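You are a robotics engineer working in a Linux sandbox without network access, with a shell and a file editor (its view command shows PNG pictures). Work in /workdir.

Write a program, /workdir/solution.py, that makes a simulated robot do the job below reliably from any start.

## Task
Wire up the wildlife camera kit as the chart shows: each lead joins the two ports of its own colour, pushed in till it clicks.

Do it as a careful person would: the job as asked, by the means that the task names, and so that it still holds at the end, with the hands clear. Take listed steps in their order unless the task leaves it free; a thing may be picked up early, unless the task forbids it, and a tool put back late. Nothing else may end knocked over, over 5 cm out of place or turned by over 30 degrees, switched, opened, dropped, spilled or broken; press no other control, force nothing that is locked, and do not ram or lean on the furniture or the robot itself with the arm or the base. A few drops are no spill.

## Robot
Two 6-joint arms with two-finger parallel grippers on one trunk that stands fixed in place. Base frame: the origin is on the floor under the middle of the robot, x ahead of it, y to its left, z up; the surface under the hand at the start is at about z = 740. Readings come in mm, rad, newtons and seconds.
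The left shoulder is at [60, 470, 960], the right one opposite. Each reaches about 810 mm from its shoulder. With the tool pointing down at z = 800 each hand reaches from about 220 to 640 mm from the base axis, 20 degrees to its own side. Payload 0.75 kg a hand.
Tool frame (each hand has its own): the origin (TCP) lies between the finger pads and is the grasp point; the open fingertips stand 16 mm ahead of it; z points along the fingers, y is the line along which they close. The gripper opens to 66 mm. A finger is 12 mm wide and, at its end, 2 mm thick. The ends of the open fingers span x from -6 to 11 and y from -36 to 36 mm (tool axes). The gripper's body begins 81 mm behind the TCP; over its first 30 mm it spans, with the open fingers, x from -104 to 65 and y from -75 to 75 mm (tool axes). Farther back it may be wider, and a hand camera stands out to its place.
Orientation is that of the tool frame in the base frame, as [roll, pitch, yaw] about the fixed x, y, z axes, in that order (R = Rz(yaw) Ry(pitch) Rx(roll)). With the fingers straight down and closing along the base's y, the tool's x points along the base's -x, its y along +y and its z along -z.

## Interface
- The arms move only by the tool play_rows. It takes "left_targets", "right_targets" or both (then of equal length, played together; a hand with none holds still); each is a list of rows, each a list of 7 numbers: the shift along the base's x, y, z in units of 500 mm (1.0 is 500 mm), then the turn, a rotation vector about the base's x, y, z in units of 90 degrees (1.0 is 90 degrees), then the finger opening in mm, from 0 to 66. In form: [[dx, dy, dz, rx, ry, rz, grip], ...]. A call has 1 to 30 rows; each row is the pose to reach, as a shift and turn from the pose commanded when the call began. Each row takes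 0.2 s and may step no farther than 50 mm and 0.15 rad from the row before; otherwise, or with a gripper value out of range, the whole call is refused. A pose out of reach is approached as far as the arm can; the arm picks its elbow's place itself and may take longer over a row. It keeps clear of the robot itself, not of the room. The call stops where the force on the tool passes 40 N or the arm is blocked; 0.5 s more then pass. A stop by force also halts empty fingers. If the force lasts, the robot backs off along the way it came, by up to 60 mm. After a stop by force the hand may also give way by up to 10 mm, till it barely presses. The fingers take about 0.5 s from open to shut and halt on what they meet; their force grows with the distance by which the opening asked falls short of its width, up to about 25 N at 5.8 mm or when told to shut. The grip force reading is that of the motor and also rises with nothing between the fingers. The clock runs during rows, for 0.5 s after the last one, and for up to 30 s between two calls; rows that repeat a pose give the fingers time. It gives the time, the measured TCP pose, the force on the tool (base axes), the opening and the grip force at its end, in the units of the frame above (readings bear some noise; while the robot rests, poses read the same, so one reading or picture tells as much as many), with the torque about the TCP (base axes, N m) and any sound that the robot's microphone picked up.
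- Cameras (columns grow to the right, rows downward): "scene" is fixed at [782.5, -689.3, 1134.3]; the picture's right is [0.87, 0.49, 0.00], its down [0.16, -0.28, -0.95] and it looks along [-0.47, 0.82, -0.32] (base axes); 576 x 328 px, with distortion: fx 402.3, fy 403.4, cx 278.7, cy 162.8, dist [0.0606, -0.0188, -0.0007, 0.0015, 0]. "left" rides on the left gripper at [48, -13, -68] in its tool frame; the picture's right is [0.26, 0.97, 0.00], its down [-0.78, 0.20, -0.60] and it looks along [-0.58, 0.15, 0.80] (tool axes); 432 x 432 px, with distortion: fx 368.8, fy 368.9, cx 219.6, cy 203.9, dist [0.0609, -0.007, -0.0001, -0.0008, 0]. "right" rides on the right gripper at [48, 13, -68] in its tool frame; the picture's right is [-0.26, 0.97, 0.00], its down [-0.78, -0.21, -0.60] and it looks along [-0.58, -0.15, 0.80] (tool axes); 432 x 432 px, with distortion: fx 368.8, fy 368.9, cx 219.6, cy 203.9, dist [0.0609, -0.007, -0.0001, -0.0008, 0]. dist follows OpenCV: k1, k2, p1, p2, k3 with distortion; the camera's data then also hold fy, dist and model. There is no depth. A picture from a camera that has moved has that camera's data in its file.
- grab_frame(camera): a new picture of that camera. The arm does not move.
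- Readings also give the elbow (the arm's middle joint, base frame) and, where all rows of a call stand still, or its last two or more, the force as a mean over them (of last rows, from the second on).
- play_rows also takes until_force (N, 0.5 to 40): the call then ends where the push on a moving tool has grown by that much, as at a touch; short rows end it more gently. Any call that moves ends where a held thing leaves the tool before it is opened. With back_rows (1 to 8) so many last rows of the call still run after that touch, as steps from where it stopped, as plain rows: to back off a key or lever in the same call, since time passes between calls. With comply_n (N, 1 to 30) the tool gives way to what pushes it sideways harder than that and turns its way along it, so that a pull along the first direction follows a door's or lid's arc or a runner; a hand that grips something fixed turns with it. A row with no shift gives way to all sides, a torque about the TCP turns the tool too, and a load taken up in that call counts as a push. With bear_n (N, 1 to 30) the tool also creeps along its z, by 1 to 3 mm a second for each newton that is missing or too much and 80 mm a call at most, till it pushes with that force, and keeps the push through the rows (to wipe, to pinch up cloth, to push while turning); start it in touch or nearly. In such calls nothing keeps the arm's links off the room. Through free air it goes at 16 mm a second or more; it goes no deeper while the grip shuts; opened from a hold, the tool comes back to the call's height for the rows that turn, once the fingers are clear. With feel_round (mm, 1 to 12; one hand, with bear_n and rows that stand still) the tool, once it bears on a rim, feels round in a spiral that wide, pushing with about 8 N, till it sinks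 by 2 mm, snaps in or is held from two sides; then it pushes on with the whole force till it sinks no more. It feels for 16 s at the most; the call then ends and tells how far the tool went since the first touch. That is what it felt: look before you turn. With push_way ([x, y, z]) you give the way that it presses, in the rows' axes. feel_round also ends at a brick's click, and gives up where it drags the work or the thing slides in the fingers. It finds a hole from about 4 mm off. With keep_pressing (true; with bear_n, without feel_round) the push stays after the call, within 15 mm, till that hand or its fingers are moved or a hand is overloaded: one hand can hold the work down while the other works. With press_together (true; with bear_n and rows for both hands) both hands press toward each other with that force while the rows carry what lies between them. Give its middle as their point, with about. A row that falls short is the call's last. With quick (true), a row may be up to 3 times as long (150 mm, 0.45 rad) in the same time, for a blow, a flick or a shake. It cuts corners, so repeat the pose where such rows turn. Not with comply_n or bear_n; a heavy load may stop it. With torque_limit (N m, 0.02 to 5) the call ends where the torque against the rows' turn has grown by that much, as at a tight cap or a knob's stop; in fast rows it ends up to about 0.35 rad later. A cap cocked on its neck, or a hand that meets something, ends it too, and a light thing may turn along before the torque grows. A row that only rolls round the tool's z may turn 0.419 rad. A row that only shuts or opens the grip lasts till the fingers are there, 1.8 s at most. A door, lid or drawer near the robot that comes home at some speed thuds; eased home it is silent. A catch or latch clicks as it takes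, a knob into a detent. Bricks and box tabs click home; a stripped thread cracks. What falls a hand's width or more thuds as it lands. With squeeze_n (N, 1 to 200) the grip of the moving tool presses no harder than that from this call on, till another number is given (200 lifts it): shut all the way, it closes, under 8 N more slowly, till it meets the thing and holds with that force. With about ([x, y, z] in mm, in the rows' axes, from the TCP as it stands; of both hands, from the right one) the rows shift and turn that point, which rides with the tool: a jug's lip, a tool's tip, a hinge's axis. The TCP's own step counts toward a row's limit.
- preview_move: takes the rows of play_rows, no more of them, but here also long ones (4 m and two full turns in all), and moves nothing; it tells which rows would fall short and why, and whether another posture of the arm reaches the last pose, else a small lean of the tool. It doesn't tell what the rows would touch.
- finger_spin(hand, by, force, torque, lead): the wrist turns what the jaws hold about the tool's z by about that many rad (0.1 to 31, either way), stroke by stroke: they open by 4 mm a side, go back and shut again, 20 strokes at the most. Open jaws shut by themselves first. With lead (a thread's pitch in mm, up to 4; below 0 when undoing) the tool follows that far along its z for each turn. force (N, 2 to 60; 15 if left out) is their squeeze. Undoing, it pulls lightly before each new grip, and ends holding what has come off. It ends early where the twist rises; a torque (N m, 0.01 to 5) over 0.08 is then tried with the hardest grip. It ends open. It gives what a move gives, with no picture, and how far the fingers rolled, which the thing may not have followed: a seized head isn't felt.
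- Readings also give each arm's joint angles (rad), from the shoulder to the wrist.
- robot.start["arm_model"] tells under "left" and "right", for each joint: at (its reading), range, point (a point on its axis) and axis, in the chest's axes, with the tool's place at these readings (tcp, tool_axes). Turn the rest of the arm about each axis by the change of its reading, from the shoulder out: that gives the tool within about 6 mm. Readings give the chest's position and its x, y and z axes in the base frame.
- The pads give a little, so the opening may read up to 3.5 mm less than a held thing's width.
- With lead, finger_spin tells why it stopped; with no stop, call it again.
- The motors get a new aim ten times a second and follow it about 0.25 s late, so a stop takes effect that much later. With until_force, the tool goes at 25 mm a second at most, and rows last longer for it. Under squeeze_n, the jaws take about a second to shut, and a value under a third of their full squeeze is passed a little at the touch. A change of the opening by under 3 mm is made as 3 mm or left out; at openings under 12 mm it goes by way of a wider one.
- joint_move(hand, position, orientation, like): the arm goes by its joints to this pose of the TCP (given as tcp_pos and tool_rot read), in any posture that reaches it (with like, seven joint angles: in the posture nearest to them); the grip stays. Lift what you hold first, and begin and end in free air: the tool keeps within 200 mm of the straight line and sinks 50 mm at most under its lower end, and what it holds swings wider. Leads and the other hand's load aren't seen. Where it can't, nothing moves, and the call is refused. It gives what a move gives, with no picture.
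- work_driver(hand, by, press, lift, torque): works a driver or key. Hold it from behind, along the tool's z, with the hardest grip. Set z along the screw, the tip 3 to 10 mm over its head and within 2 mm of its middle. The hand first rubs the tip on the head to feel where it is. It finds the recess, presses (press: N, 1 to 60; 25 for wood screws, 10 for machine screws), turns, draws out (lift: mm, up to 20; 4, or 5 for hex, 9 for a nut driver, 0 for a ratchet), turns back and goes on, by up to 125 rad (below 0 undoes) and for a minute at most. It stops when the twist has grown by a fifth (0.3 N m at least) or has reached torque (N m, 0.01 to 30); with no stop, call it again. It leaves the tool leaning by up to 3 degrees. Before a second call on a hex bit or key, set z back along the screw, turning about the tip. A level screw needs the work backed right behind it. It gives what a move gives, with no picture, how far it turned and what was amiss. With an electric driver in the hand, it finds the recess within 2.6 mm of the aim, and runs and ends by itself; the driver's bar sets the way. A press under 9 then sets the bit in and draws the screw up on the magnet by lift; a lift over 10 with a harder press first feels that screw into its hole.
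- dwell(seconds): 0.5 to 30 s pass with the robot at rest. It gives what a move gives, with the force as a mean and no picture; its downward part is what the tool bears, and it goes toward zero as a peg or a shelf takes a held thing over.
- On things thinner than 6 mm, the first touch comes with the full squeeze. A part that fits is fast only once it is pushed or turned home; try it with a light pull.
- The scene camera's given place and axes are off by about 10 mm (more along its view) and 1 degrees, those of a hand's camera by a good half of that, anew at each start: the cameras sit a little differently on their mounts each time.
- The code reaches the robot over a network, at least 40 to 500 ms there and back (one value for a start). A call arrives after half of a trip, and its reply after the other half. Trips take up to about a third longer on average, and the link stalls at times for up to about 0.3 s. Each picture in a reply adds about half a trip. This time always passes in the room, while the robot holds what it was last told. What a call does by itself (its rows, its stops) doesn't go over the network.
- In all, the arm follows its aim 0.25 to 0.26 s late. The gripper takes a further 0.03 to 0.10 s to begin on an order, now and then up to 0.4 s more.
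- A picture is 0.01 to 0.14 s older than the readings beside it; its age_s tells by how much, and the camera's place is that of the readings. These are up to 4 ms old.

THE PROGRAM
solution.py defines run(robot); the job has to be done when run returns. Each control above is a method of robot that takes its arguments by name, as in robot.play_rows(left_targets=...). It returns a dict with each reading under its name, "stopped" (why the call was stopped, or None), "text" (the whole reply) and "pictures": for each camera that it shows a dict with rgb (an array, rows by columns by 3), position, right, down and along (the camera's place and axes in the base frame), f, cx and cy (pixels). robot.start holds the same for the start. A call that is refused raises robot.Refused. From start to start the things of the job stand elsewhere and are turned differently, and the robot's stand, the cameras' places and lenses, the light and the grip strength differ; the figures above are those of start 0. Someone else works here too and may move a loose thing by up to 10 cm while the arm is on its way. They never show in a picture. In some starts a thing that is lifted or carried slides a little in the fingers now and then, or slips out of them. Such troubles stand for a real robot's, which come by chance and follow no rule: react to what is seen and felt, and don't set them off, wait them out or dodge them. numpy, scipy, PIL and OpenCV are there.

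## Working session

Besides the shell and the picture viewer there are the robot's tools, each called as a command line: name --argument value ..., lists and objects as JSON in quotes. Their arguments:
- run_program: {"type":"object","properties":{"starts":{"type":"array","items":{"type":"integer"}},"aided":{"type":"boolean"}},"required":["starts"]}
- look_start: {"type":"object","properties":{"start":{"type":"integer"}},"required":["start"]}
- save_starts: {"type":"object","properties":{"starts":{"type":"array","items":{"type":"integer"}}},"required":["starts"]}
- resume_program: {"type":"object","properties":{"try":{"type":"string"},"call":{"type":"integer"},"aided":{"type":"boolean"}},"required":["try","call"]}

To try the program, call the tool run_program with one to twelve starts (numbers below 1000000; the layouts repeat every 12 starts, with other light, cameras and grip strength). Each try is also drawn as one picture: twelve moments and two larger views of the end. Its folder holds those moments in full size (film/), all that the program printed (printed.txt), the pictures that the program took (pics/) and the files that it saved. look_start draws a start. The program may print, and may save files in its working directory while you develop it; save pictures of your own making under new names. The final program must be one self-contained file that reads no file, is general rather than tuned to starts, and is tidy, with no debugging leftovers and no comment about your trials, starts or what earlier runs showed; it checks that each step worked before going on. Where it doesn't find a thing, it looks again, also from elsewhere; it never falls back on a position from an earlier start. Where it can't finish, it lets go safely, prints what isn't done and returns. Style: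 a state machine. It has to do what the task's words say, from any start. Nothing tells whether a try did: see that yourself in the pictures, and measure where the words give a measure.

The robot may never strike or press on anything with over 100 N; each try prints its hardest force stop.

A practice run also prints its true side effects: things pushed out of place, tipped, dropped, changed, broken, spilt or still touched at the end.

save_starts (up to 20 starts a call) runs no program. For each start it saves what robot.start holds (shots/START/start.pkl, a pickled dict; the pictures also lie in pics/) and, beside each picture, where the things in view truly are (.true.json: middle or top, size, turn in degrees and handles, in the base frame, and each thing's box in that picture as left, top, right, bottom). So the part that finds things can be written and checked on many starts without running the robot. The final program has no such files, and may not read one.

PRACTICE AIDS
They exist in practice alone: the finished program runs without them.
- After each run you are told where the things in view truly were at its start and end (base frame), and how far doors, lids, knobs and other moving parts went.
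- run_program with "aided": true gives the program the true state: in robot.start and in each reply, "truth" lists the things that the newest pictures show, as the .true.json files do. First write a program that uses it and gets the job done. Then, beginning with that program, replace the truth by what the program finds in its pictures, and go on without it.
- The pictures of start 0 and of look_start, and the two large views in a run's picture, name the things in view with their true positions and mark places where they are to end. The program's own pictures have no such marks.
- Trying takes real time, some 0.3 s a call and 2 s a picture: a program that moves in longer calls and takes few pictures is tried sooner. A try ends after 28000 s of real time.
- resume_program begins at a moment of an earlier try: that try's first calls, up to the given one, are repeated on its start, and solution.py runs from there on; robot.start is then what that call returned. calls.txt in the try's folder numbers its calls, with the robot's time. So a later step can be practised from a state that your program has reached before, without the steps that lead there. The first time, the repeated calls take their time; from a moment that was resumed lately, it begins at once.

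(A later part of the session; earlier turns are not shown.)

View /workdir/pics/hands0.png

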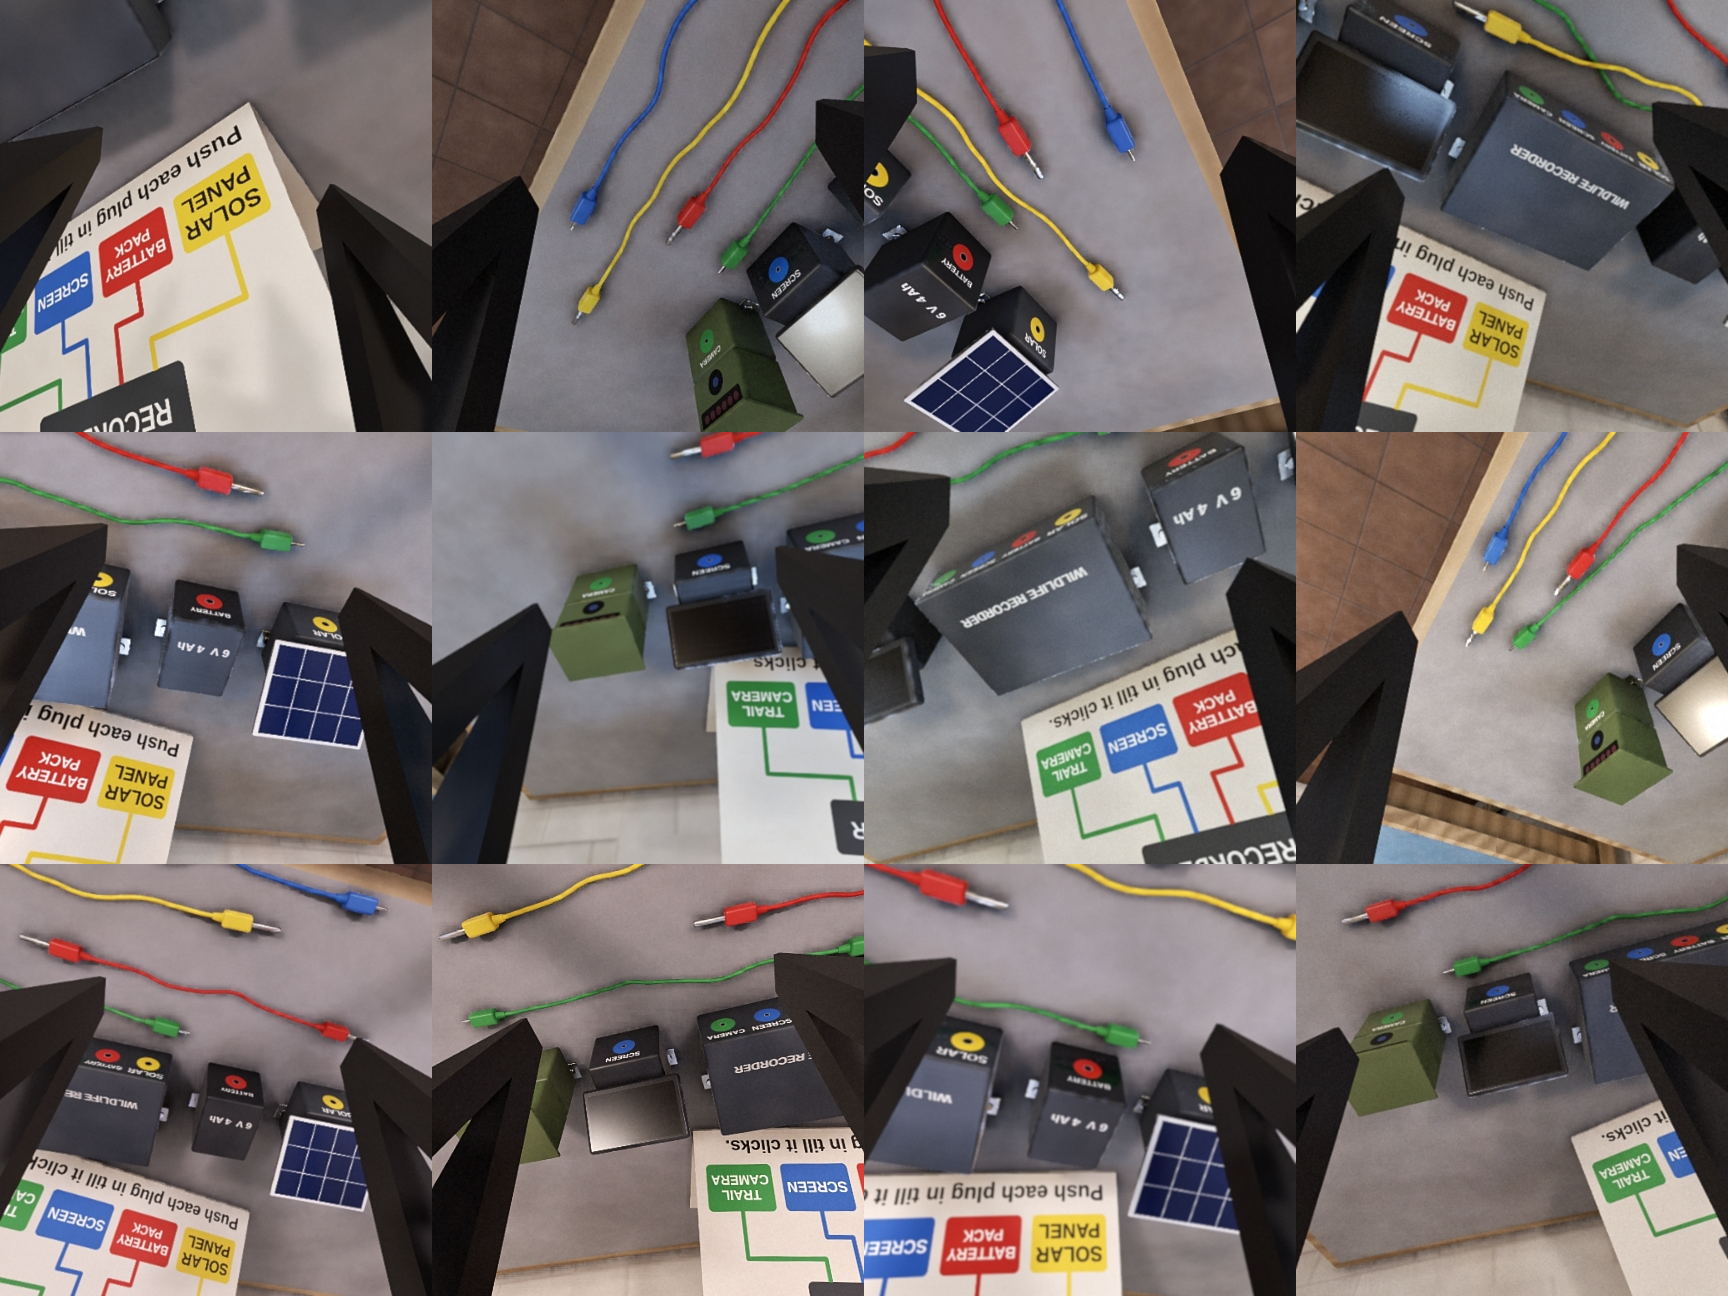

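```bash
mkdir -p /workdir/dev; cd /workdir; cat > dev/base.py <<'EOF'
import math, time, pickle
import numpy as np
import cv2
from scipy.spatial.transform import Rotation as Rot

def rv(v): return Rot.from_rotvec(np.asarray(v,float)).as_matrix()
def log(R): return Rot.from_matrix(R).as_rotvec()
def rpy(R): return Rot.from_matrix(R).as_euler('xyz')
def from_rpy(a): return Rot.from_euler('xyz',a).as_matrix()
def unit(v):
    v=np.asarray(v,float); return v/np.linalg.norm(v)
def tool_R(yaw,tilt):
    f=np.array([math.cos(yaw),math.sin(yaw),0.]); up=np.array([0,0,1.])
    z=f*math.sin(tilt)-up*math.cos(tilt)
    y=np.cross(up,f)
    return np.column_stack([np.cross(y,z),y,z])

class Bot:
    def __init__(s,robot):
        s.r=robot; s.last=robot.start; s.n=0; s.rec=[]
        s.grip={h:min(66,robot.start[h+'_width']) for h in('left','right')}
        s.keep('start',{},robot.start)
    def keep(s,name,kw,rep):
        d={k:v for k,v in rep.items()}
        s.rec.append((name,kw,d))
    def call(s,name,**kw):
        t=time.time()
        rep=getattr(s.r,name)(**kw)
        s.keep(name,kw,rep)
        if 'left_tcp_pos' in rep: s.last=rep
        s.dt=time.time()-t
        return rep
    def save(s,fn='rec.pkl'):
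        pickle.dump(s.rec,open(fn,'wb'))
    def pose(s,h):
        return np.array(s.last[h+'_tcp_pos'],float),from_rpy(s.last[h+'_tool_rot'])
    def rel(s,h,dp,dr=(0,0,0),grip=None,step=30,astep=0.12,hold=0,**kw):
        if grip is not None: s.grip[h]=grip
        dp=np.asarray(dp,float); dr=np.asarray(dr,float)
        n=int(max(1,math.ceil(np.linalg.norm(dp)/step),math.ceil(np.linalg.norm(dr)/astep)))
        n=min(n,30-hold)
        rows=[list(dp*(i/n)/500)+list(dr*(i/n)/(math.pi/2))+[s.grip[h]] for i in list(range(1,n+1))+[n]*hold]
        rows=[[float(x) for x in r] for r in rows]
        return s.call('play_rows',**{h+'_targets':rows},**kw)
    def to(s,h,p,R,**kw):
        p0,R0=s.pose(h)
        return s.rel(h,np.asarray(p,float)-p0,log(R@R0.T),**kw)
    def err(s,h,p,R):
        p0,R0=s.pose(h)
        return np.round(p0-p,1),np.round(np.degrees(log(R0@R.T)),1)
EOF
cat > dev/exp1.py <<'EOF'
def run(robot):
    b=Bot(robot); np.set_printoptions(suppress=True,precision=1)
    h='left'
    def go(p,yaw,tilt,grip=None,pic=True):
        R=tool_R(math.radians(yaw),math.radians(tilt)); p=np.array(p,float)
        rep=b.to(h,p,R,grip=grip)
        print('to',p,yaw,tilt,'err',*b.err(h,p,R),'F',rep[h+'_contact_force'],'t',rep['time_s'],'real',round(b.dt,1),list(rep.get('pictures',{})),rep['stopped'])
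        if pic and h not in rep.get('pictures',{}):
            r=b.call('grab_frame',camera=h); print('  grab',round(b.dt,1),list(r.keys()))
        return rep
    b.to('right',[330,-400,1050],tool_R(0,0))
    print(b.last['text']); print(b.last.keys())
    go([330,100,1000],0,-20)
    go([330,100,950],0,0,grip=0)
    go([330,100,900],0,10,grip=15)
    go([330,0,880],0,20,grip=40)
    go([350,0,840],0,30,grip=66)
    go([400,0,820],0,35)
    go([430,0,800],0,35)
    go([400,150,820],0,35)
    go([400,250,820],0,35)
    go([380,-120,820],0,35)
    go([380,-200,820],0,35)
    go([350,0,900],0,20)
    go([377,115,850],90,35)
    go([377,115,800],90,35)
    go([377,115,780],90,35)
    print(b.last['text'])
    print(b.last.get('truth'))
    b.save()
EOF
cat dev/base.py dev/exp1.py > solution.py
```

```text
(no output)
```

run_program --starts '[5]' --aided true

```text
start 5: the program ran to its end; ended at 26 s after 31 calls; force stops 0; side effects: none; picture: runs/003_start5/film.png
truly, at the start (base frame, mm): blue lead middle [260.0, -36.0, 744.0]; blue plug middle [260.0, 121.0, 747.0], turned -93.0 degrees; blue plug middle [260.0, -193.0, 747.0], turned -90.0 degrees; yellow lead middle [305.0, 30.0, 743.0]; yellow plug middle [269.0, 242.0, 747.0], turned -87.0 degrees; yellow plug middle [340.0, -182.0, 747.0], turned -80.0 degrees; red lead middle [377.0, -50.0, 744.0]; red plug middle [377.0, 115.0, 747.0], turned -89.0 degrees; red plug middle [377.0, -215.0, 747.0], turned -94.0 degrees; green lead middle [429.0, -28.0, 743.0]; green plug middle [415.0, 178.0, 747.0], turned -93.0 degrees; green plug middle [443.0, -235.0, 747.0], turned -90.0 degrees
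truly, at the end (base frame, mm): blue lead middle [260.0, -36.0, 744.0]; blue plug middle [260.0, 121.0, 747.0], turned -93.0 degrees; blue plug middle [260.0, -193.0, 747.0], turned -90.0 degrees; yellow lead middle [305.0, 30.0, 743.0]; yellow plug middle [269.0, 242.0, 747.0], turned -87.0 degrees; yellow plug middle [340.0, -182.0, 747.0], turned -80.0 degrees; red lead middle [377.0, -50.0, 744.0]; red plug middle [377.0, 115.0, 747.0], turned -89.0 degrees; red plug middle [377.0, -215.0, 747.0], turned -94.0 degrees; green lead middle [429.0, -28.0, 743.0]; green plug middle [415.0, 178.0, 747.0], turned -93.0 degrees; green plug middle [443.0, -235.0, 747.0], turned -90.0 degrees; wiring chart middle [768.0, -64.0, 873.0], turned -103.0 degrees
9, 2.595]
left_elbow: [222.9, 230.9, 1059.0]
right_tcp_pos: [328.3, -400.2, 1050.3]
right_tool_rot: [3.137, -0.005, -3.138]
right_contact_force: [2.2, 0.3, 0.4]
right_wrist_torque: [-0.06, 0.06, 0.04]
right_width: 65.9
right_gripper_force: 0.0
right_joint angles: [0.25, -0.265, 0.0, 1.887, 0.007, 1.525, 0.246]
right_elbow: [39.0, -475.1, 1265.2]
left joints allow a turn about the tool's z of: [5.585, -0.349]
chest position: [-0.1, 0.0, 960.0]
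chest axes: [[1.0, 0.0, 0.0], [0.0, 1.0, 0.0], [0.0, 0.0, 1.0]]
[{'name': 'blue lead', 'centre': [260.0, -36.0, 744.0], 'corners': [[260.0, -168.0, 747.0], [260.0, -168.0, 747.0], [260.0, 96.0, 747.0], [260.0, 96.0, 747.0]], 'top_z': 748.0}, {'name': 'blue plug', 'centre': [260.0, 121.0, 747.0], 'size': [15.0, 15.0, 54.0], 'yaw': -93.0, 'tilt': 90, 'foot_top_z': [740.0, 755.0]}, {'name': 'blue plug', 'centre': [260.0, -193.0, 747.0], 'size': [15.0, 15.0, 54.0], 'yaw': -90.0, 'tilt': 90, 'foot_top_z': [740.0, 755.0]}, {'name': 'yellow lead', 'centre': [305.0, 30.0, 743.0], 'corners': [[335.0, -150.0, 747.0], [335.0, -150.0, 747.0], [274.0, 209.0, 747.0], [274.0, 209.0, 747.0]], 'top_z': 748.0}, {'name': 'yellow plug', 'centre': [269.0, 242.0, 747.0], 'size': [15.0, 15.0, 70.0], 'yaw': -87.0, 'tilt': 90, 'foot_top_z': [740.0, 755.0]}, {'name': 'yellow plug', 'centre': [340.0, -182.0, 747.0], 'size': [15.0, 15.0, 70.0], 'yaw': -80.0, 'tilt': 90, 'foot_top_z': [740.0, 755.0]}, {'name': 'red lead', 'centre': [377.0, -50.0, 744.0], 'corners': [[377.0, -182.0, 747.0], [377.0, -182.0, 747.0], [377.0, 82.0, 747.0], [377.0, 82.0, 747.0]], 'top_z': 748.0}, {'name': 'red plug', 'centre': [377.0, 115.0, 747.0], 'size': [15.0, 15.0, 70.0], 'yaw': -89.0, 'tilt': 90, 'foot_top_z': [740.0, 755.0]}, {'name': 'red plug', 'centre': [377.0, -215.0, 747.0], 'size': [15.0, 15.0, 70.0], 'yaw': -94.0, 'tilt': 90, 'foot_top_z': [740.0, 755.0]}, {'name': 'green lead', 'centre': [429.0, -28.0, 743.0], 'corners': [[441.0, -210.0, 747.0], [441.0, -210.0, 747.0], [417.0, 153.0, 747.0], [417.0, 153.0, 747.0]], 'top_z': 748.0}, {'name': 'green plug', 'centre': [415.0, 178.0, 747.0], 'size': [15.0, 15.0, 54.0], 'yaw': -93.0, 'tilt': 90, 'foot_top_z': [740.0, 755.0]}, {'name': 'green plug', 'centre': [443.0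, -235.0, 747.0], 'size': [15.0, 15.0, 54.0], 'yaw': -90.0, 'tilt': 90, 'foot_top_z': [740.0, 755.0]}, {'name': 'wiring chart', 'centre': [768.0, -64.0, 873.0], 'size': [420.0, 193.0, 265.0], 'yaw': -103.0, 'tilt': 0, 'foot_top_z': [740.0, 1005.0]}]
```

```bash
cd /workdir; ls runs/003_start5 runs/003_start5/pics | head -60; cut -c1-220 runs/003_start5/printed.txt | head -70; head -8 runs/003_start5/calls.txt | cut -c1-200
```

```text
runs/003_start5:
calls.txt
film
film.png
pics
printed.txt
rec.pkl
solution.py

runs/003_start5/pics:
000_left.json
000_left.png
000_right.json
000_right.png
000_scene.json
000_scene.png
003_left.json
003_left.png
005_left.json
005_left.png
008_left.json
008_left.png
010_left.json
010_left.png
012_left.json
012_left.png
014_left.json
014_left.png
016_left.json
016_left.png
019_left.json
019_left.png
021_left.json
021_left.png
023_left.json
023_left.png
026_left.json
026_left.png
028_left.json
028_left.png
031_left.json
031_left.png
033_left.json
033_left.png
035_left.json
035_left.png
time_s: 1.8
left_tcp_pos: [343.1, 81.2, 1017.2]
left_tool_rot: [3.129, -0.009, 3.137]
left_contact_force: [2.3, -3.9, 2.0]
left_wrist_torque: [0.09, 0.16, 0.03]
left_width: 65.9
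left_gripper_force: 0.0
left_joint angles: [0.941, 0.452, 0.0, 1.075, 0.0, 1.63, 0.934]
left_elbow: [168.9, 321.1, 1203.9]
right_tcp_pos: [329.6, -399.4, 1050.6]
right_tool_rot: [3.138, -0.007, -3.138]
right_contact_force: [4.7, 0.7, 2.0]
right_wrist_torque: [-0.13, 0.15, 0.01]
right_width: 65.9
right_gripper_force: 0.1
right_joint angles: [0.251, -0.26, 0.0, 1.88, 0.005, 1.529, 0.248]
right_elbow: [40.9, -474.9, 1264.9]
right joints allow a turn about the tool's z of: [2.793, -3.316]
chest position: [-0.1, 0.0, 960.0]
chest axes: [[1.0, 0.0, 0.0], [0.0, 1.0, 0.0], [0.0, 0.0, 1.0]]
dict_keys(['stopped', 'text', 'time_s', 'left_tcp_pos', 'left_tool_rot', 'left_contact_force', 'left_wrist_torque', 'left_width', 'left_gripper_force', 'left_joint angles', 'left_elbow', 'right_tcp_pos', 'right_tool_rot'
to [ 330.  100. 1000.] 0 -20 err [ 0.4 -0.3  3. ] [-0.4 -0.7  0.6] F [-2.5, 3.4, -1.5] t 3.0 real 0.5 [] None
  grab 0.6 ['stopped', 'text', 'taken', 'truth', 'pictures']
to [330. 100. 950.] 0 0 err [-1.7  0.9 -8.3] [ 0.9  1.8 -0.6] F [6.2, -7.8, 0.3] t 4.3 real 0.6 [] None
  grab 0.4 ['stopped', 'text', 'taken', 'truth', 'pictures']
to [330. 100. 900.] 0 10 err [-0.5  0.7  0.2] [ 0.3 -0.1  0. ] F [3.8, -7.5, -1.7] t 5.4 real 0.5 [] None
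  grab 0.5 ['stopped', 'text', 'taken', 'truth', 'pictures']
to [330.   0. 880.] 0 20 err [0.3 5.  4.6] [-0.5 -1.  -0.7] F [-4.3, 8.2, -0.2] t 6.9 real 0.6 [] None
  grab 0.4 ['stopped', 'text', 'taken', 'truth', 'pictures']
to [350.   0. 840.] 0 30 err [ 2.4 -3.8  5.3] [-0.9 -0.2  0.3] F [0.7, -2.0, 2.5] t 8.0 real 0.4 [] None
  grab 0.4 ['stopped', 'text', 'taken', 'truth', 'pictures']
to [400.   0. 820.] 0 35 err [-2.7  3.1 -3.7] [1.  0.5 0.1] F [-3.4, 8.5, 1.8] t 9.1 real 0.4 [] None
  grab 0.3 ['stopped', 'text', 'taken', 'truth', 'pictures']
to [430.   0. 800.] 0 35 err [-0.8 -1.1 -0.8] [-0.  -0.3 -0.1] F [-5.3, 7.6, 2.9] t 10.2 real 0.4 [] None
  grab 0.4 ['stopped', 'text', 'taken', 'truth', 'pictures']
to [400. 150. 820.] 0 35 err [-0.3 -2.9 -4.8] [0.5 0.3 0. ] F [3.1, -5.8, -4.0] t 12.1 real 0.8 [] None
  grab 0.4 ['stopped', 'text', 'taken', 'truth', 'pictures']
to [400. 250. 820.] 0 35 err [ 0.2 -2.5  4.1] [-0.6 -0.1 -0.2] F [4.2, -4.9, -2.4] t 13.6 real 0.6 [] None
  grab 0.4 ['stopped', 'text', 'taken', 'truth', 'pictures']
to [ 380. -120.  820.] 0 35 err [ 2.7 22.3 11.5] [-1.1 -0.6 -0.1] F [-7.1, 20.2, 4.3] t 16.9 real 1.5 [] None
  grab 0.4 ['stopped', 'text', 'taken', 'truth', 'pictures']
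to [ 380. -200.  820.] 0 35 err [  3.1 101.1  14.6] [-1.6 -0.7 -0. ] F [-8.3, 22.0, 4.7] t 17.8 real 0.4 [] None
  grab 0.4 ['stopped', 'text', 'taken', 'truth', 'pictures']
to [350.   0. 900.] 0 20 err [ -3.2   2.6 -25.3] [ 2.1  0.5 -0.2] F [4.0, -11.1, -1.5] t 19.6 real 0.8 [] None
  grab 0.4 ['stopped', 'text', 'taken', 'truth', 'pictures']
to [377. 115. 850.] 90 35 err [ 1.  -0.6 15.8] [ 1.6 -1.5 -1.1] F [-6.6, 9.3, 0.1] t 23.1 real 1.5 [] None
  grab 0.7 ['stopped', 'text', 'taken', 'truth', 'pictures']
to [377. 115. 800.] 90 35 err [ 0.1 -2.6  2.5] [-0.2 -0.3  0.1] F [-0.1, -1.7, 2.2] t 24.5 real 0.6 [] None
  grab 0.5 ['stopped', 'text', 'taken', 'truth', 'pictures']
to [377. 115. 780.] 90 35 err [-0.1  2.  -1.8] [0.  0.3 0.3] F [-4.0, 5.6, 0.8] t 25.5 real 0.4 [] None
  grab 0.4 ['stopped', 'text', 'taken', 'truth', 'pictures']
time_s: 25.5
left_tcp_pos: [376.9, 117.0, 778.2]
left_tool_rot: [3.136, 0.611, -1.568]
left_contact_force: [-4.0, 5.6, 0.8]
left_wrist_torque: [-0.09, -0.04, -0.03]
left_width: 65.9
left_gripper_force: 0.0
left_joint angles: [0.974, 1.045, 0.0, 0.929, -0.325, 1.689, 2.595]
left_elbow: [222.9, 230.9, 1059.0]
right_tcp_pos: [328.3, -400.2, 1050.3]
right_tool_rot: [3.137, -0.005, -3.138]
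right_contact_force: [2.2, 0.3, 0.4]
right_wrist_torque: [-0.06, 0.06, 0.04]
right_width: 65.9
right_gripper_force: 0.0
right_joint angles: [0.25, -0.265, 0.0, 1.887, 0.007, 1.525, 0.246]
right_elbow: [39.0, -475.1, 1265.2]
left joints allow a turn about the tool's z of: [5.585, -0.349]
chest position: [-0.1, 0.0, 960.0]
1 1.8 s play_rows
2 3.0 s play_rows
3 3.0 s grab_frame
4 4.3 s play_rows
5 4.4 s grab_frame
6 5.4 s play_rows
7 5.5 s grab_frame
8 6.9 s play_rows
```

View /workdir/runs/003_start5/film.png

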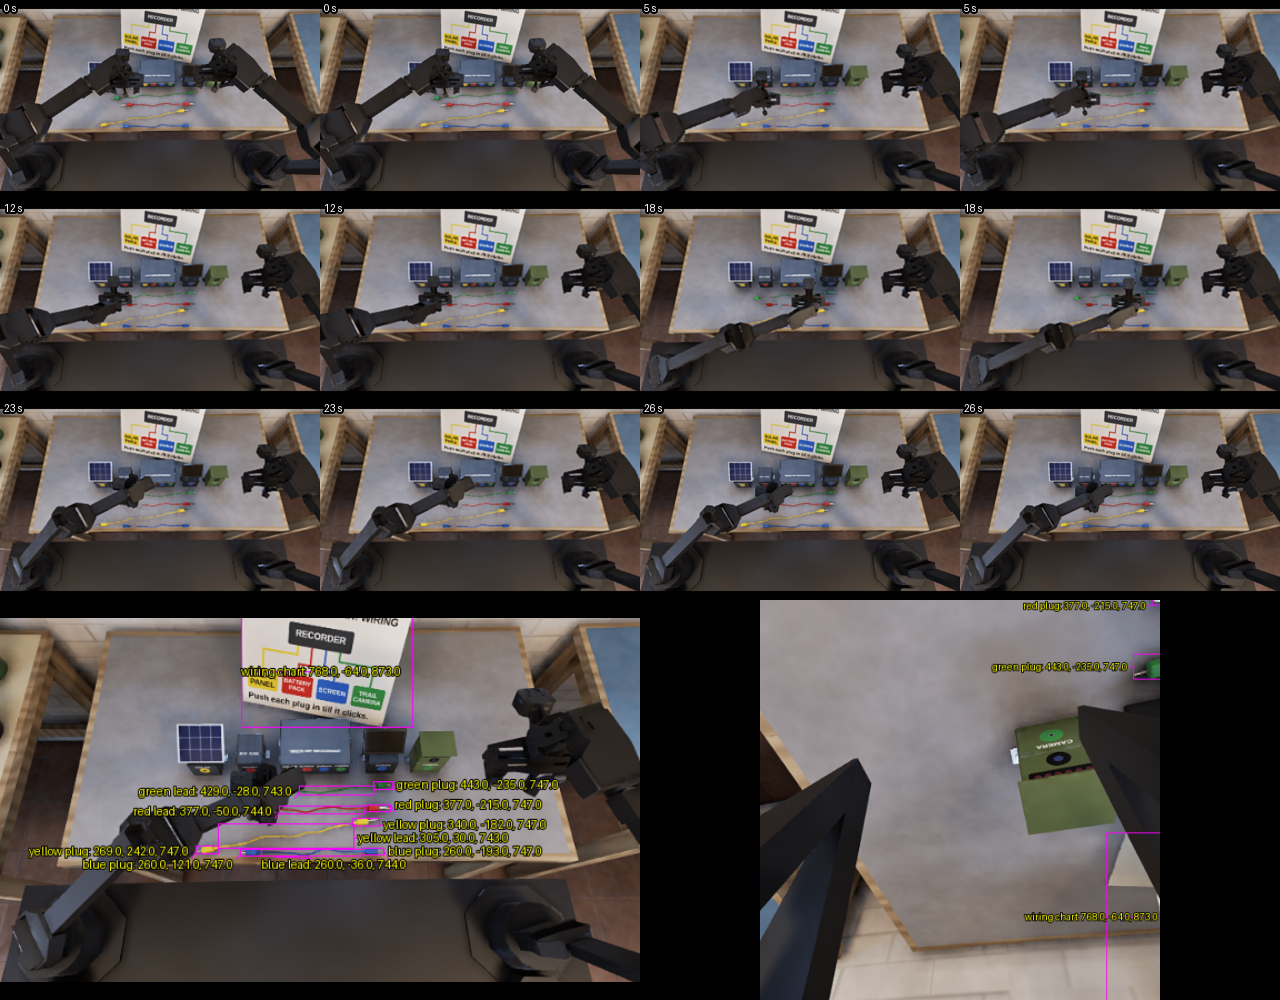

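```bash
cd /workdir; cat > dev/sheet.py <<'EOF'
import sys,glob
from PIL import Image,ImageDraw
def sheet(files,out,cols=4,size=432,flip=True):
    rows=(len(files)+cols-1)//cols
    W=Image.new('RGB',(size*cols,size*rows))
    for i,f in enumerate(files):
        im=Image.open(f).convert('RGB')
        if flip and im.size[0]==im.size[1]: im=im.rotate(180)
        im=im.resize((size,int(size*im.size[1]/im.size[0])),Image.LANCZOS)
        ImageDraw.Draw(im).text((3,3),f.split('/')[-1],fill=(255,0,255))
        W.paste(im,((i%cols)*size,(i//cols)*size))
    W.save(out)
if __name__=='__main__':
    sheet(sys.argv[4:],sys.argv[1],int(sys.argv[2]),int(sys.argv[3]))
EOF
python3 dev/sheet.py pics/s.png 4 432 $(ls runs/003_start5/pics/*_left.png | sed -n '2,16p')
```

```text
(no output)
```

View /workdir/pics/s.png

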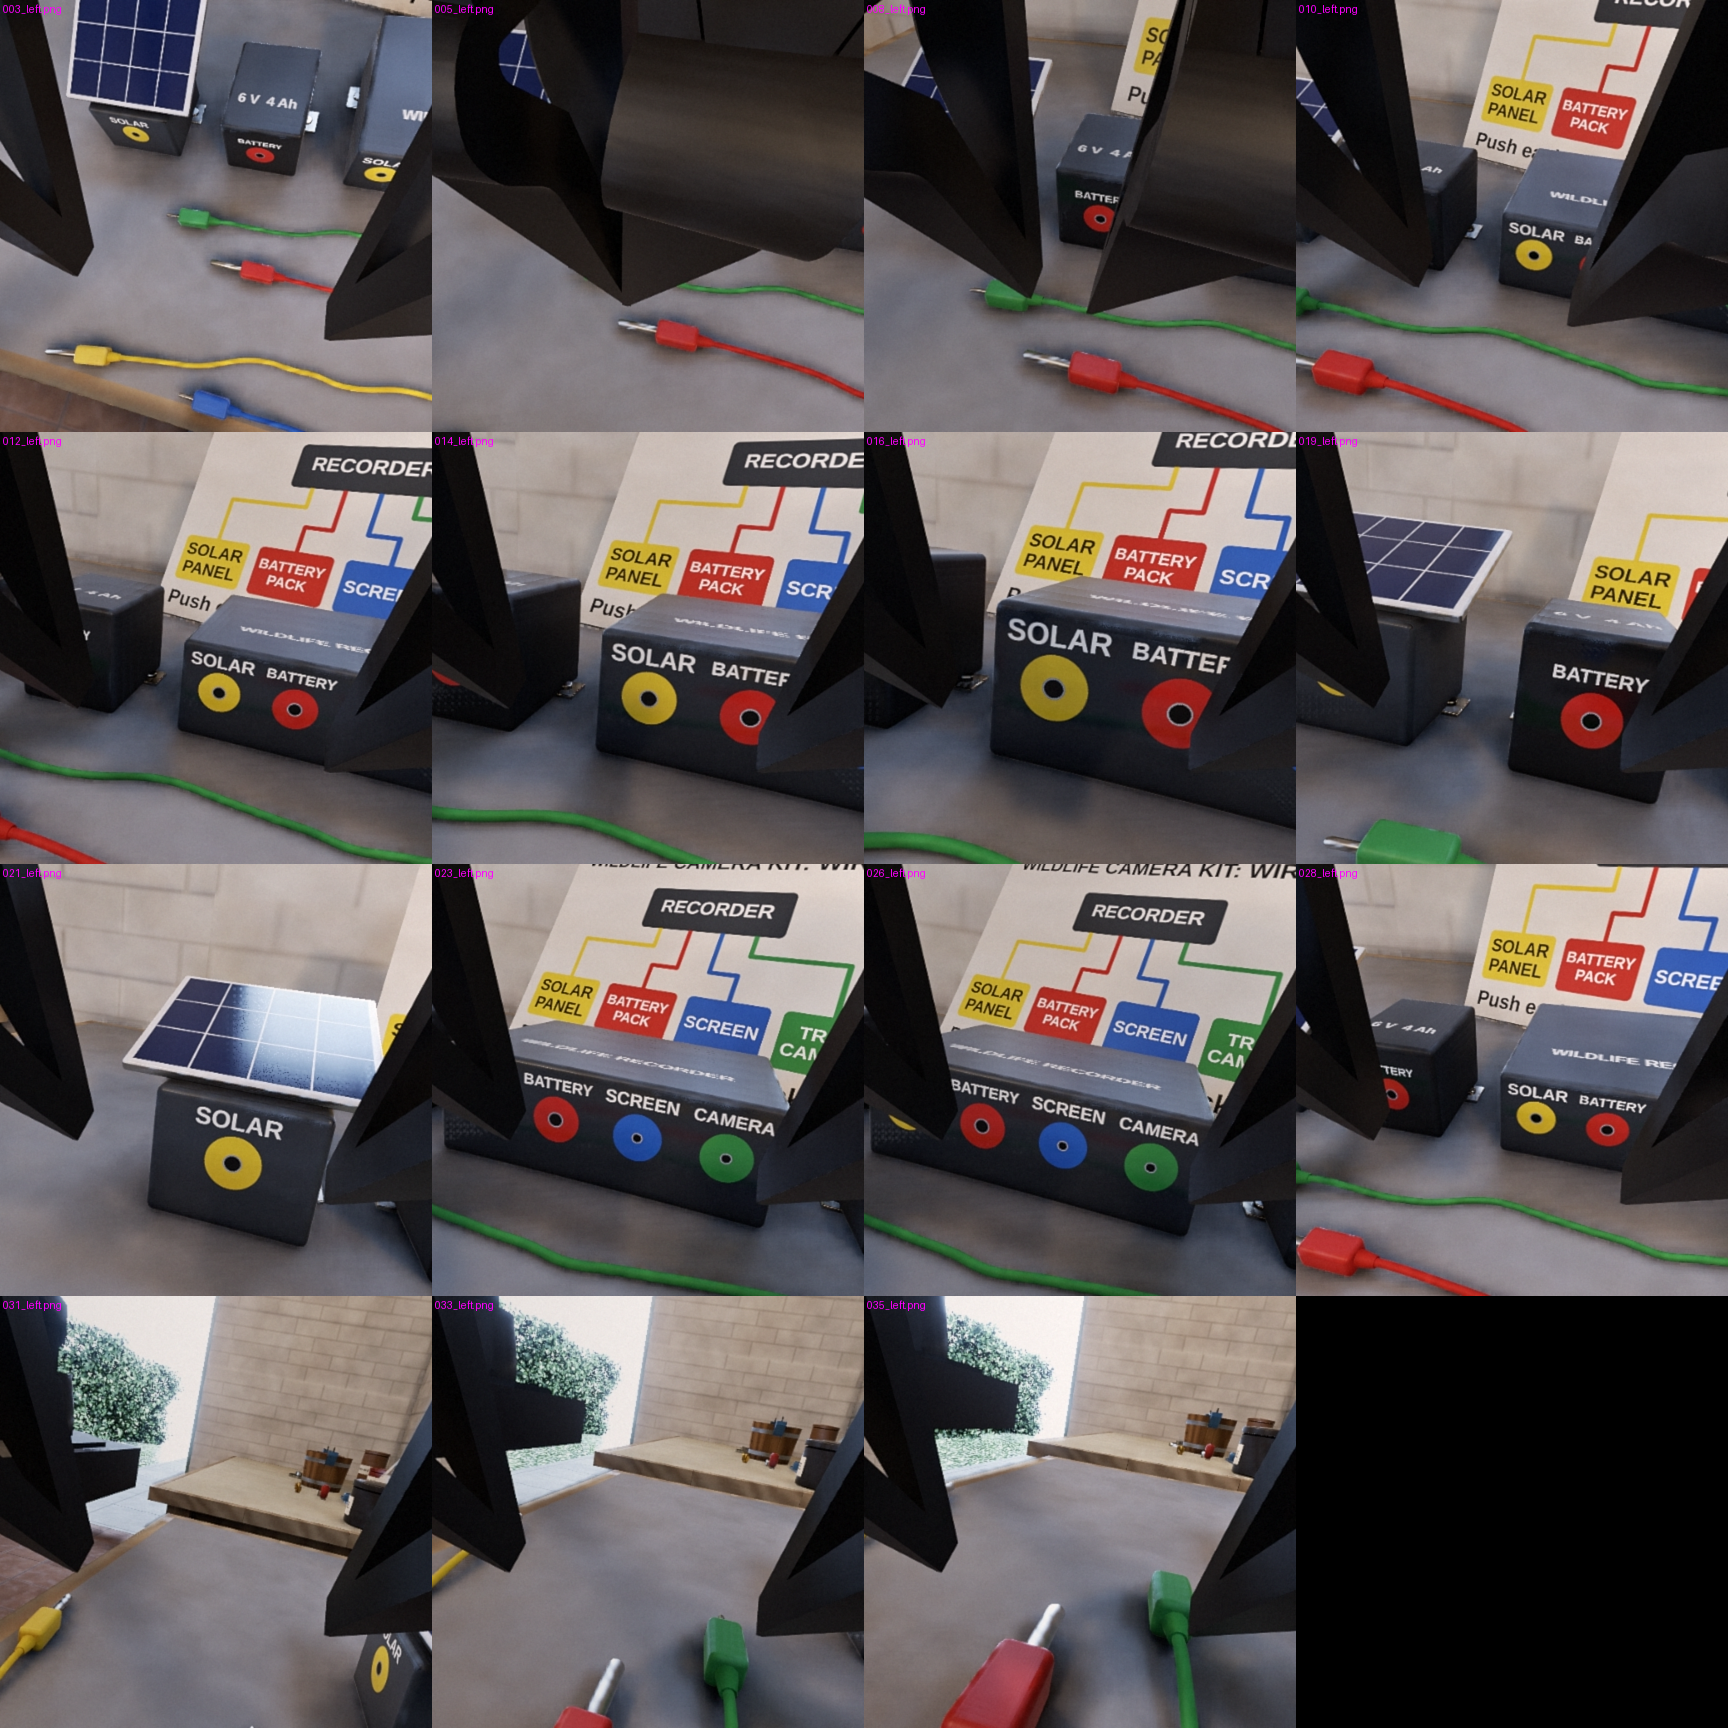

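```bash
cd /workdir; cat > dev/cam.py <<'EOF'
class Cam:
    def __init__(s,pic):
        s.p=np.array(pic['position'],float)
        M=np.column_stack([pic['right'],pic['down'],pic['along']]).astype(float)
        u,_,vt=np.linalg.svd(M); s.R=u@vt
        s.K=np.array([[pic['f'],0,pic['cx']],[0,pic.get('fy',pic['f']),pic['cy']],[0,0,1.]])
        s.d=np.array(pic.get('dist',[0]*5),float); s.rgb=pic.get('rgb')
    def proj(s,P):
        Q=(np.atleast_2d(P)-s.p)@s.R
        x,y=Q[:,0]/Q[:,2],Q[:,1]/Q[:,2]; r2=x*x+y*y
        k1,k2,p1,p2,k3=s.d; g=1+r2*(k1+r2*(k2+r2*k3))
        return np.column_stack([s.K[0,0]*(x*g+2*p1*x*y+p2*(r2+2*x*x))+s.K[0,2],s.K[1,1]*(y*g+p1*(r2+2*y*y)+2*p2*x*y)+s.K[1,2]])
    def rays(s,uv):
        n=cv2.undistortPoints(np.atleast_2d(uv).astype(float).reshape(-1,1,2),s.K,s.d).reshape(-1,2)
        return np.column_stack([n,np.ones(len(n))])@s.R.T
    def hit(s,uv,z):
        d=s.rays(uv); return s.p+d*((z-s.p[2])/d[:,2])[:,None]
EOF
cat > dev/a1.py <<'EOF'
exec(open('dev/base.py').read()); exec(open('dev/cam.py').read())
np.set_printoptions(suppress=True,precision=2,linewidth=160)
from PIL import Image
for s in range(12):
    d=pickle.load(open(f'shots/{s}/start.pkl','rb'))
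    for h in('left','right'):
        c=Cam(d['pictures'][h]); R=from_rpy(d[h+'_tool_rot']); p=np.array(d[h+'_tcp_pos'])
        if s<3: print(s,h,R.T@(c.p-p),(R.T@c.R).T.ravel(),c.K[0,0],c.K[1,1],c.K[:2,2],c.d)
rec=pickle.load(open('runs/003_start5/rec.pkl','rb'))
pics=[r[2]['pictures']['left'] for r in rec if r[0]=='grab_frame']
print(rec[3][2]['taken'],rec[3][2]['text'])
ims=[]
for k in (0,2,13,14):
    c=Cam(pics[k]); im=cv2.resize(c.rgb,None,fx=2,fy=2,interpolation=cv2.INTER_CUBIC)
    for t in rec[-1][2]['truth']:
        if 'plug' in t['name']:
            a=np.radians(t['yaw']); d=np.array([np.cos(a),np.sin(a),0])*t['size'][2]/2; P=np.array(t['centre'])+[0,0,.5]
            if ((P-c.p)@c.R)[2]<30: continue
            uv=c.proj([P-d,P+d])*2+.5
            cv2.line(im,tuple(uv[0].astype(int)),tuple(uv[1].astype(int)),(255,0,255),1)
    ims.append(im[::-1,::-1])
Image.fromarray(np.vstack([np.hstack(ims[:2]),np.hstack(ims[2:])])).resize((1200,1200)).save('pics/s.png')
c=Cam(pickle.load(open('shots/5/start.pkl','rb'))['pictures']['scene'])
for z in (820,833,850): print('beam',c.hit([[288,237],[100,239]],z))
EOF
python3 dev/a1.py
```

```text
0 left [ 47.49 -12.56 -67.17] [ 0.26  0.97  0.   -0.78  0.21 -0.6  -0.58  0.15  0.8 ] 368.8 368.9 [219.6 203.9] [ 0.06 -0.01 -0.   -0.    0.  ]
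0 right [ 46.37  12.51 -68.05] [-0.26  0.97 -0.   -0.78 -0.2  -0.6  -0.58 -0.15  0.8 ] 368.8 368.9 [219.6 203.9] [ 0.06 -0.01 -0.   -0.    0.  ]
1 left [ 47.67 -12.45 -67.32] [ 0.26  0.97 -0.   -0.78  0.21 -0.6  -0.58  0.15  0.8 ] 368.8 368.9 [219.6 203.9] [ 0.06 -0.01 -0.   -0.    0.  ]
1 right [ 48.26  13.68 -68.03] [-0.26  0.97 -0.   -0.78 -0.21 -0.6  -0.58 -0.15  0.8 ] 368.8 368.9 [219.6 203.9] [ 0.06 -0.01 -0.   -0.    0.  ]
2 left [ 47.59 -12.77 -67.03] [ 0.26  0.97  0.   -0.78  0.21 -0.6  -0.58  0.15  0.8 ] 368.8 368.9 [219.6 203.9] [ 0.06 -0.01 -0.   -0.    0.  ]
2 right [ 48.96  12.38 -68.05] [-0.26  0.97 -0.   -0.78 -0.21 -0.6  -0.58 -0.15  0.8 ] 368.8 368.9 [219.6 203.9] [ 0.06 -0.01 -0.   -0.    0.  ]
 taken
beam [[179.03 -50.67 820.  ]
 [183.24 430.5  820.  ]]
beam [[177.36 -50.28 833.  ]
 [181.5  423.73 833.  ]]
beam [[175.17 -49.78 850.  ]
 [179.23 414.87 850.  ]]
```

View /workdir/pics/s.png

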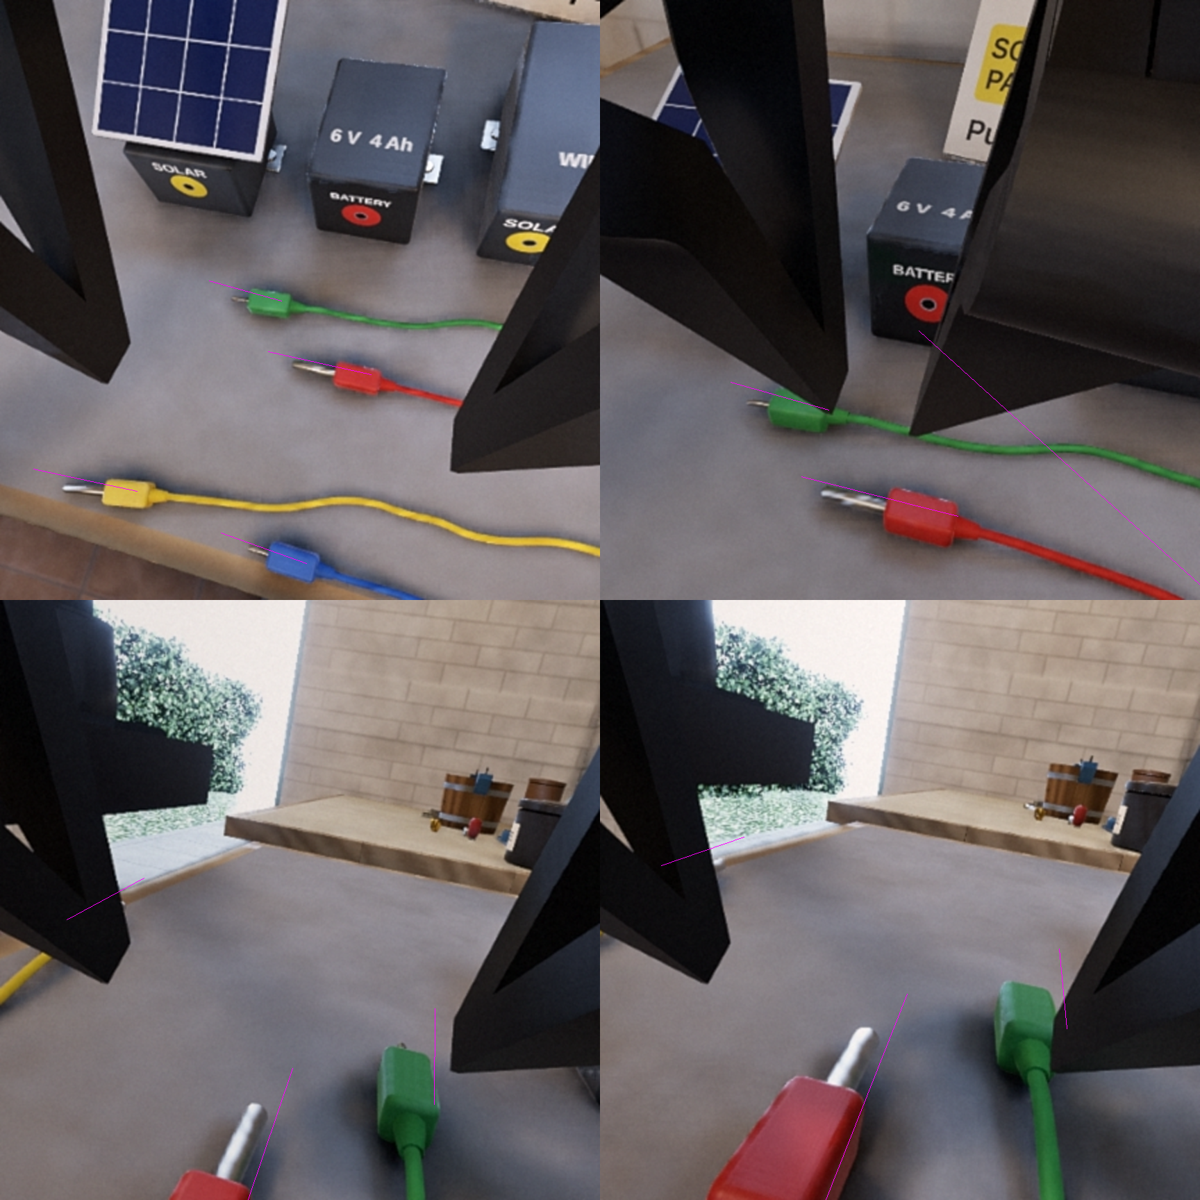

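```bash
cd /workdir; cat >> dev/base.py <<'EOF'
    def at(s,h,p,R,n=2,**kw):
        for i in range(n): rep=s.to(h,p,R,**kw)
        return rep
    def pic(s,h):
        return Cam(s.call('grab_frame',camera=h)['pictures'][h])
EOF
cat > dev/exp2.py <<'EOF'
def run(robot):
    b=Bot(robot); np.set_printoptions(suppress=True,precision=1)
    h='left'
    def go(p,yaw,tilt,grip=None,pic=True,h='left'):
        R=tool_R(math.radians(yaw),math.radians(tilt)); p=np.array(p,float)
        rep=b.at(h,p,R,grip=grip)
        print('to',p,yaw,tilt,'err',*b.err(h,p,R),rep['stopped'])
        if pic: b.pic(h)
    go([330,-330,1000],0,0,h='right',pic=False)
    go([330,100,950],0,30,grip=15,pic=False)
    go([330,-200,960],90,50,h='right')
    go([330,-120,950],90,50,h='right')
    go([330,100,950],-90,30,grip=22,pic=False)
    b.pic('right')
    go([330,-330,1000],0,0,h='right',pic=False)
    go([350,100,900],0,0,grip=66,pic=False)
    go([370,100,860],90,-25,pic=False)
    go([370,90,800],90,-25)
    go([370,90,775],90,-25)
    go([408,160,800],90,-25)
    go([408,160,775],90,-25)
    go([350,160,850],60,0,pic=False)
    go([350,160,800],0,30)
    go([390,165,775],0,30)
    go([352,100,775],0,30)
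    go([300,0,850],0,0)
    for g in (50,30,20,15,8,0):
        b.rel(h,[0,0,0],grip=g,hold=2); b.pic(h); print(g,b.last['left_width'])
    go([440,0,790],0,30,grip=15,pic=False)
    for ax in range(3):
        for sg in (1,-1):
            p0,R0=b.pose(h); out=[]
            for i in range(7):
                d=np.zeros(3); d[ax]=sg*1.5
                b.rel(h,d); p,R=b.pose(h); out.append(p-p0)
            print('axis',ax,sg,' '.join(str(o) for o in out),np.degrees(log(R@R0.T)),b.last['left_contact_force'])
    b.save()
EOF
cat dev/base.py dev/cam.py dev/exp2.py > solution.py
```

```text
(no output)
```

run_program --starts '[5]'

```text
start 5: the program ran to its end; ended at 93 s after 101 calls; force stops 0; side effects: none; picture: runs/004_start5/film.png
truly, at the start (base frame, mm): blue lead middle [260.0, -36.0, 744.0]; blue plug middle [260.0, 121.0, 747.0], turned -93.0 degrees; blue plug middle [260.0, -193.0, 747.0], turned -90.0 degrees; yellow lead middle [305.0, 30.0, 743.0]; yellow plug middle [269.0, 242.0, 747.0], turned -87.0 degrees; yellow plug middle [340.0, -182.0, 747.0], turned -80.0 degrees; red lead middle [377.0, -50.0, 744.0]; red plug middle [377.0, 115.0, 747.0], turned -89.0 degrees; red plug middle [377.0, -215.0, 747.0], turned -94.0 degrees; green lead middle [429.0, -28.0, 743.0]; green plug middle [415.0, 178.0, 747.0], turned -93.0 degrees; green plug middle [443.0, -235.0, 747.0], turned -90.0 degrees
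truly, at the end (base frame, mm): blue lead middle [260.0, -36.0, 744.0]; blue plug middle [260.0, 121.0, 747.0], turned -93.0 degrees; blue plug middle [260.0, -193.0, 747.0], turned -90.0 degrees; yellow lead middle [305.0, 30.0, 743.0]; yellow plug middle [269.0, 242.0, 747.0], turned -87.0 degrees; yellow plug middle [340.0, -182.0, 747.0], turned -80.0 degrees; red lead middle [377.0, -50.0, 744.0]; red plug middle [377.0, 115.0, 747.0], turned -89.0 degrees; red plug middle [377.0, -215.0, 747.0], turned -94.0 degrees; green lead middle [428.0, -28.0, 743.0]; green plug middle [414.0, 178.0, 747.0], turned -109.0 degrees; green plug middle [443.0, -235.0, 747.0], turned -91.0 degrees; wiring chart middle [768.0, -64.0, 873.0], turned -103.0 degrees
to [ 330. -330. 1000.] 0 0 err [-0.5 -0.7 -1. ] [0.1 0.2 0.2] None
to [330. 100. 950.] 0 30 err [-0.9  0.8 -2.9] [ 0.6  0.1 -0.2] None
to [ 330. -200.  960.] 90 50 err [ 1.2 -0.7  0.7] [0.6 0.4 0.3] None
to [ 330. -120.  950.] 90 50 err [ 1.2  1.2 -0.2] [-0.1 -0.  -0.2] None
to [330. 100. 950.] -90 30 err [ 3.5 -2.3  5.3] [-0.9  0.3  0.3] None
to [ 330. -330. 1000.] 0 0 err [ 2.  -0.1  1.6] [-0.3  0.1 -0.5] None
to [350. 100. 900.] 0 0 err [ 1.2  0.5 -0.6] [ 0.4  0.3 -0. ] None
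to [370. 100. 860.] 90 -25 err [ 0.5  0.5 -0.7] [ 0.1 -0.   0.6] None
to [370.  90. 800.] 90 -25 err [-1.4  0.6 -0.7] [-0.2 -0.2 -0.1] None
to [370.  90. 775.] 90 -25 err [ 0.5  0.6 -2.3] [ 0.3 -0.2  0.3] None
to [408. 160. 800.] 90 -25 err [-1.2 -2.3  0.2] [-0.1  0.1 -0.5] None
to [408. 160. 775.] 90 -25 err [-1.2  2.5 -0.9] [0.1 0.4 0.3] None
to [350. 160. 850.] 60 0 err [ 1.1  0.5 -0.2] [ 0.4  0.1 -0.3] None
to [350. 160. 800.] 0 30 err [ 2.1 -4.4  8.7] [-1.1 -0.4 -0.4] None
to [390. 165. 775.] 0 30 err [ 0.1 -0.5 -0.7] [ 0.2 -0.4 -0.4] None
to [352. 100. 775.] 0 30 err [ 1.  -0.2  0.1] [-0.1  0.3  0.3] None
to [300.   0. 850.] 0 0 err [ 1.3 -0.9 -4.4] [0.4 0.1 0.4] None
50 50.0
30 30.0
20 19.9
15 15.0
8 8.0
0 0.0
to [440.   0. 790.] 0 30 err [-0.5 -2.2  0.8] [-0.4 -0.2 -0.6] None
axis 0 1 [2.1 1.  0.3] [ 4.4 -0.2  0.8] [5.4 0.2 0.1] [6.9 0.3 0.3] [8.5 0.1 0.6] [9.4 0.  1.1] [10.8 -0.3  0.7] [-0.1 -0.3  0.1] [-5.9, 8.4, 1.3]
axis 0 -1 [ 0.1 -0.2  0.1] [-0.2  0.5 -1.2] [-0.7  2.  -3.8] [-2.7  2.2 -5.1] [-4.7  3.5 -8.2] [-5.5  3.  -8.2] [-7.   2.5 -8.8] [0.5 0.3 0.4] [4.6, -8.3, -1.8]
axis 1 1 [-1.5  2.4 -3.3] [-2.2  3.6 -5.5] [-3.2  5.5 -7.9] [-3.7  5.9 -6.8] [-4.4  7.5 -6.8] [-3.9  9.2 -7.1] [-4.3 10.1 -6.7] [ 0.6  0.3 -0.3] [6.3, -10.9, -4.6]
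axis 1 -1 [0.5 0.1 0.7] [0.6 0.1 0.9] [ 1.3 -0.5  2.6] [ 3.4 -3.6  7.1] [ 5.  -6.  11.7] [ 5.2 -7.4 13.4] [ 5.5 -9.5 15.1] [-1.2 -0.8  0.4] [-5.3, 9.4, 2.5]
axis 2 1 [-0.3 -0.1  0. ] [-0.8 -0.8  0.7] [-1.  -0.7  0.6] [-1.2 -0.4  0.6] [-1.2 -0.4  0.7] [-1.7  0.1  0.7] [-2.   0.5  0.7] [ 0.7  0.4 -0.2] [0.4, -0.1, -2.1]
axis 2 -1 [-0.3  0.3  0.1] [-0.2  0.   0.2] [-0.2 -0.6  0.2] [-0.1 -0.9  0.2] [ 0.4 -1.2  0.3] [ 0.7 -1.8  0.5] [ 0.8 -2.   0.5] [-0.7 -0.3  0.1] [-0.9, -0.5, 2.0]
```

```bash
cd /workdir; ls runs/004_start5/pics/*.png | xargs -n1 basename | tr '\n' ' '; python3 dev/sheet.py pics/s.png 4 432 $(ls runs/004_start5/pics/*.png | sed -n '4,30p' | sed -n '1,7p;9,11p;13p;15,17p;18p')
```

```text
000_left.png 000_right.png 000_scene.png 008_right.png 011_right.png 015_right.png 026_left.png 029_left.png 033_left.png 036_left.png 042_left.png 046_left.png 049_left.png 052_left.png 055_left.png 057_left.png 059_left.png 061_left.png 064_left.png 066_left.png 
```

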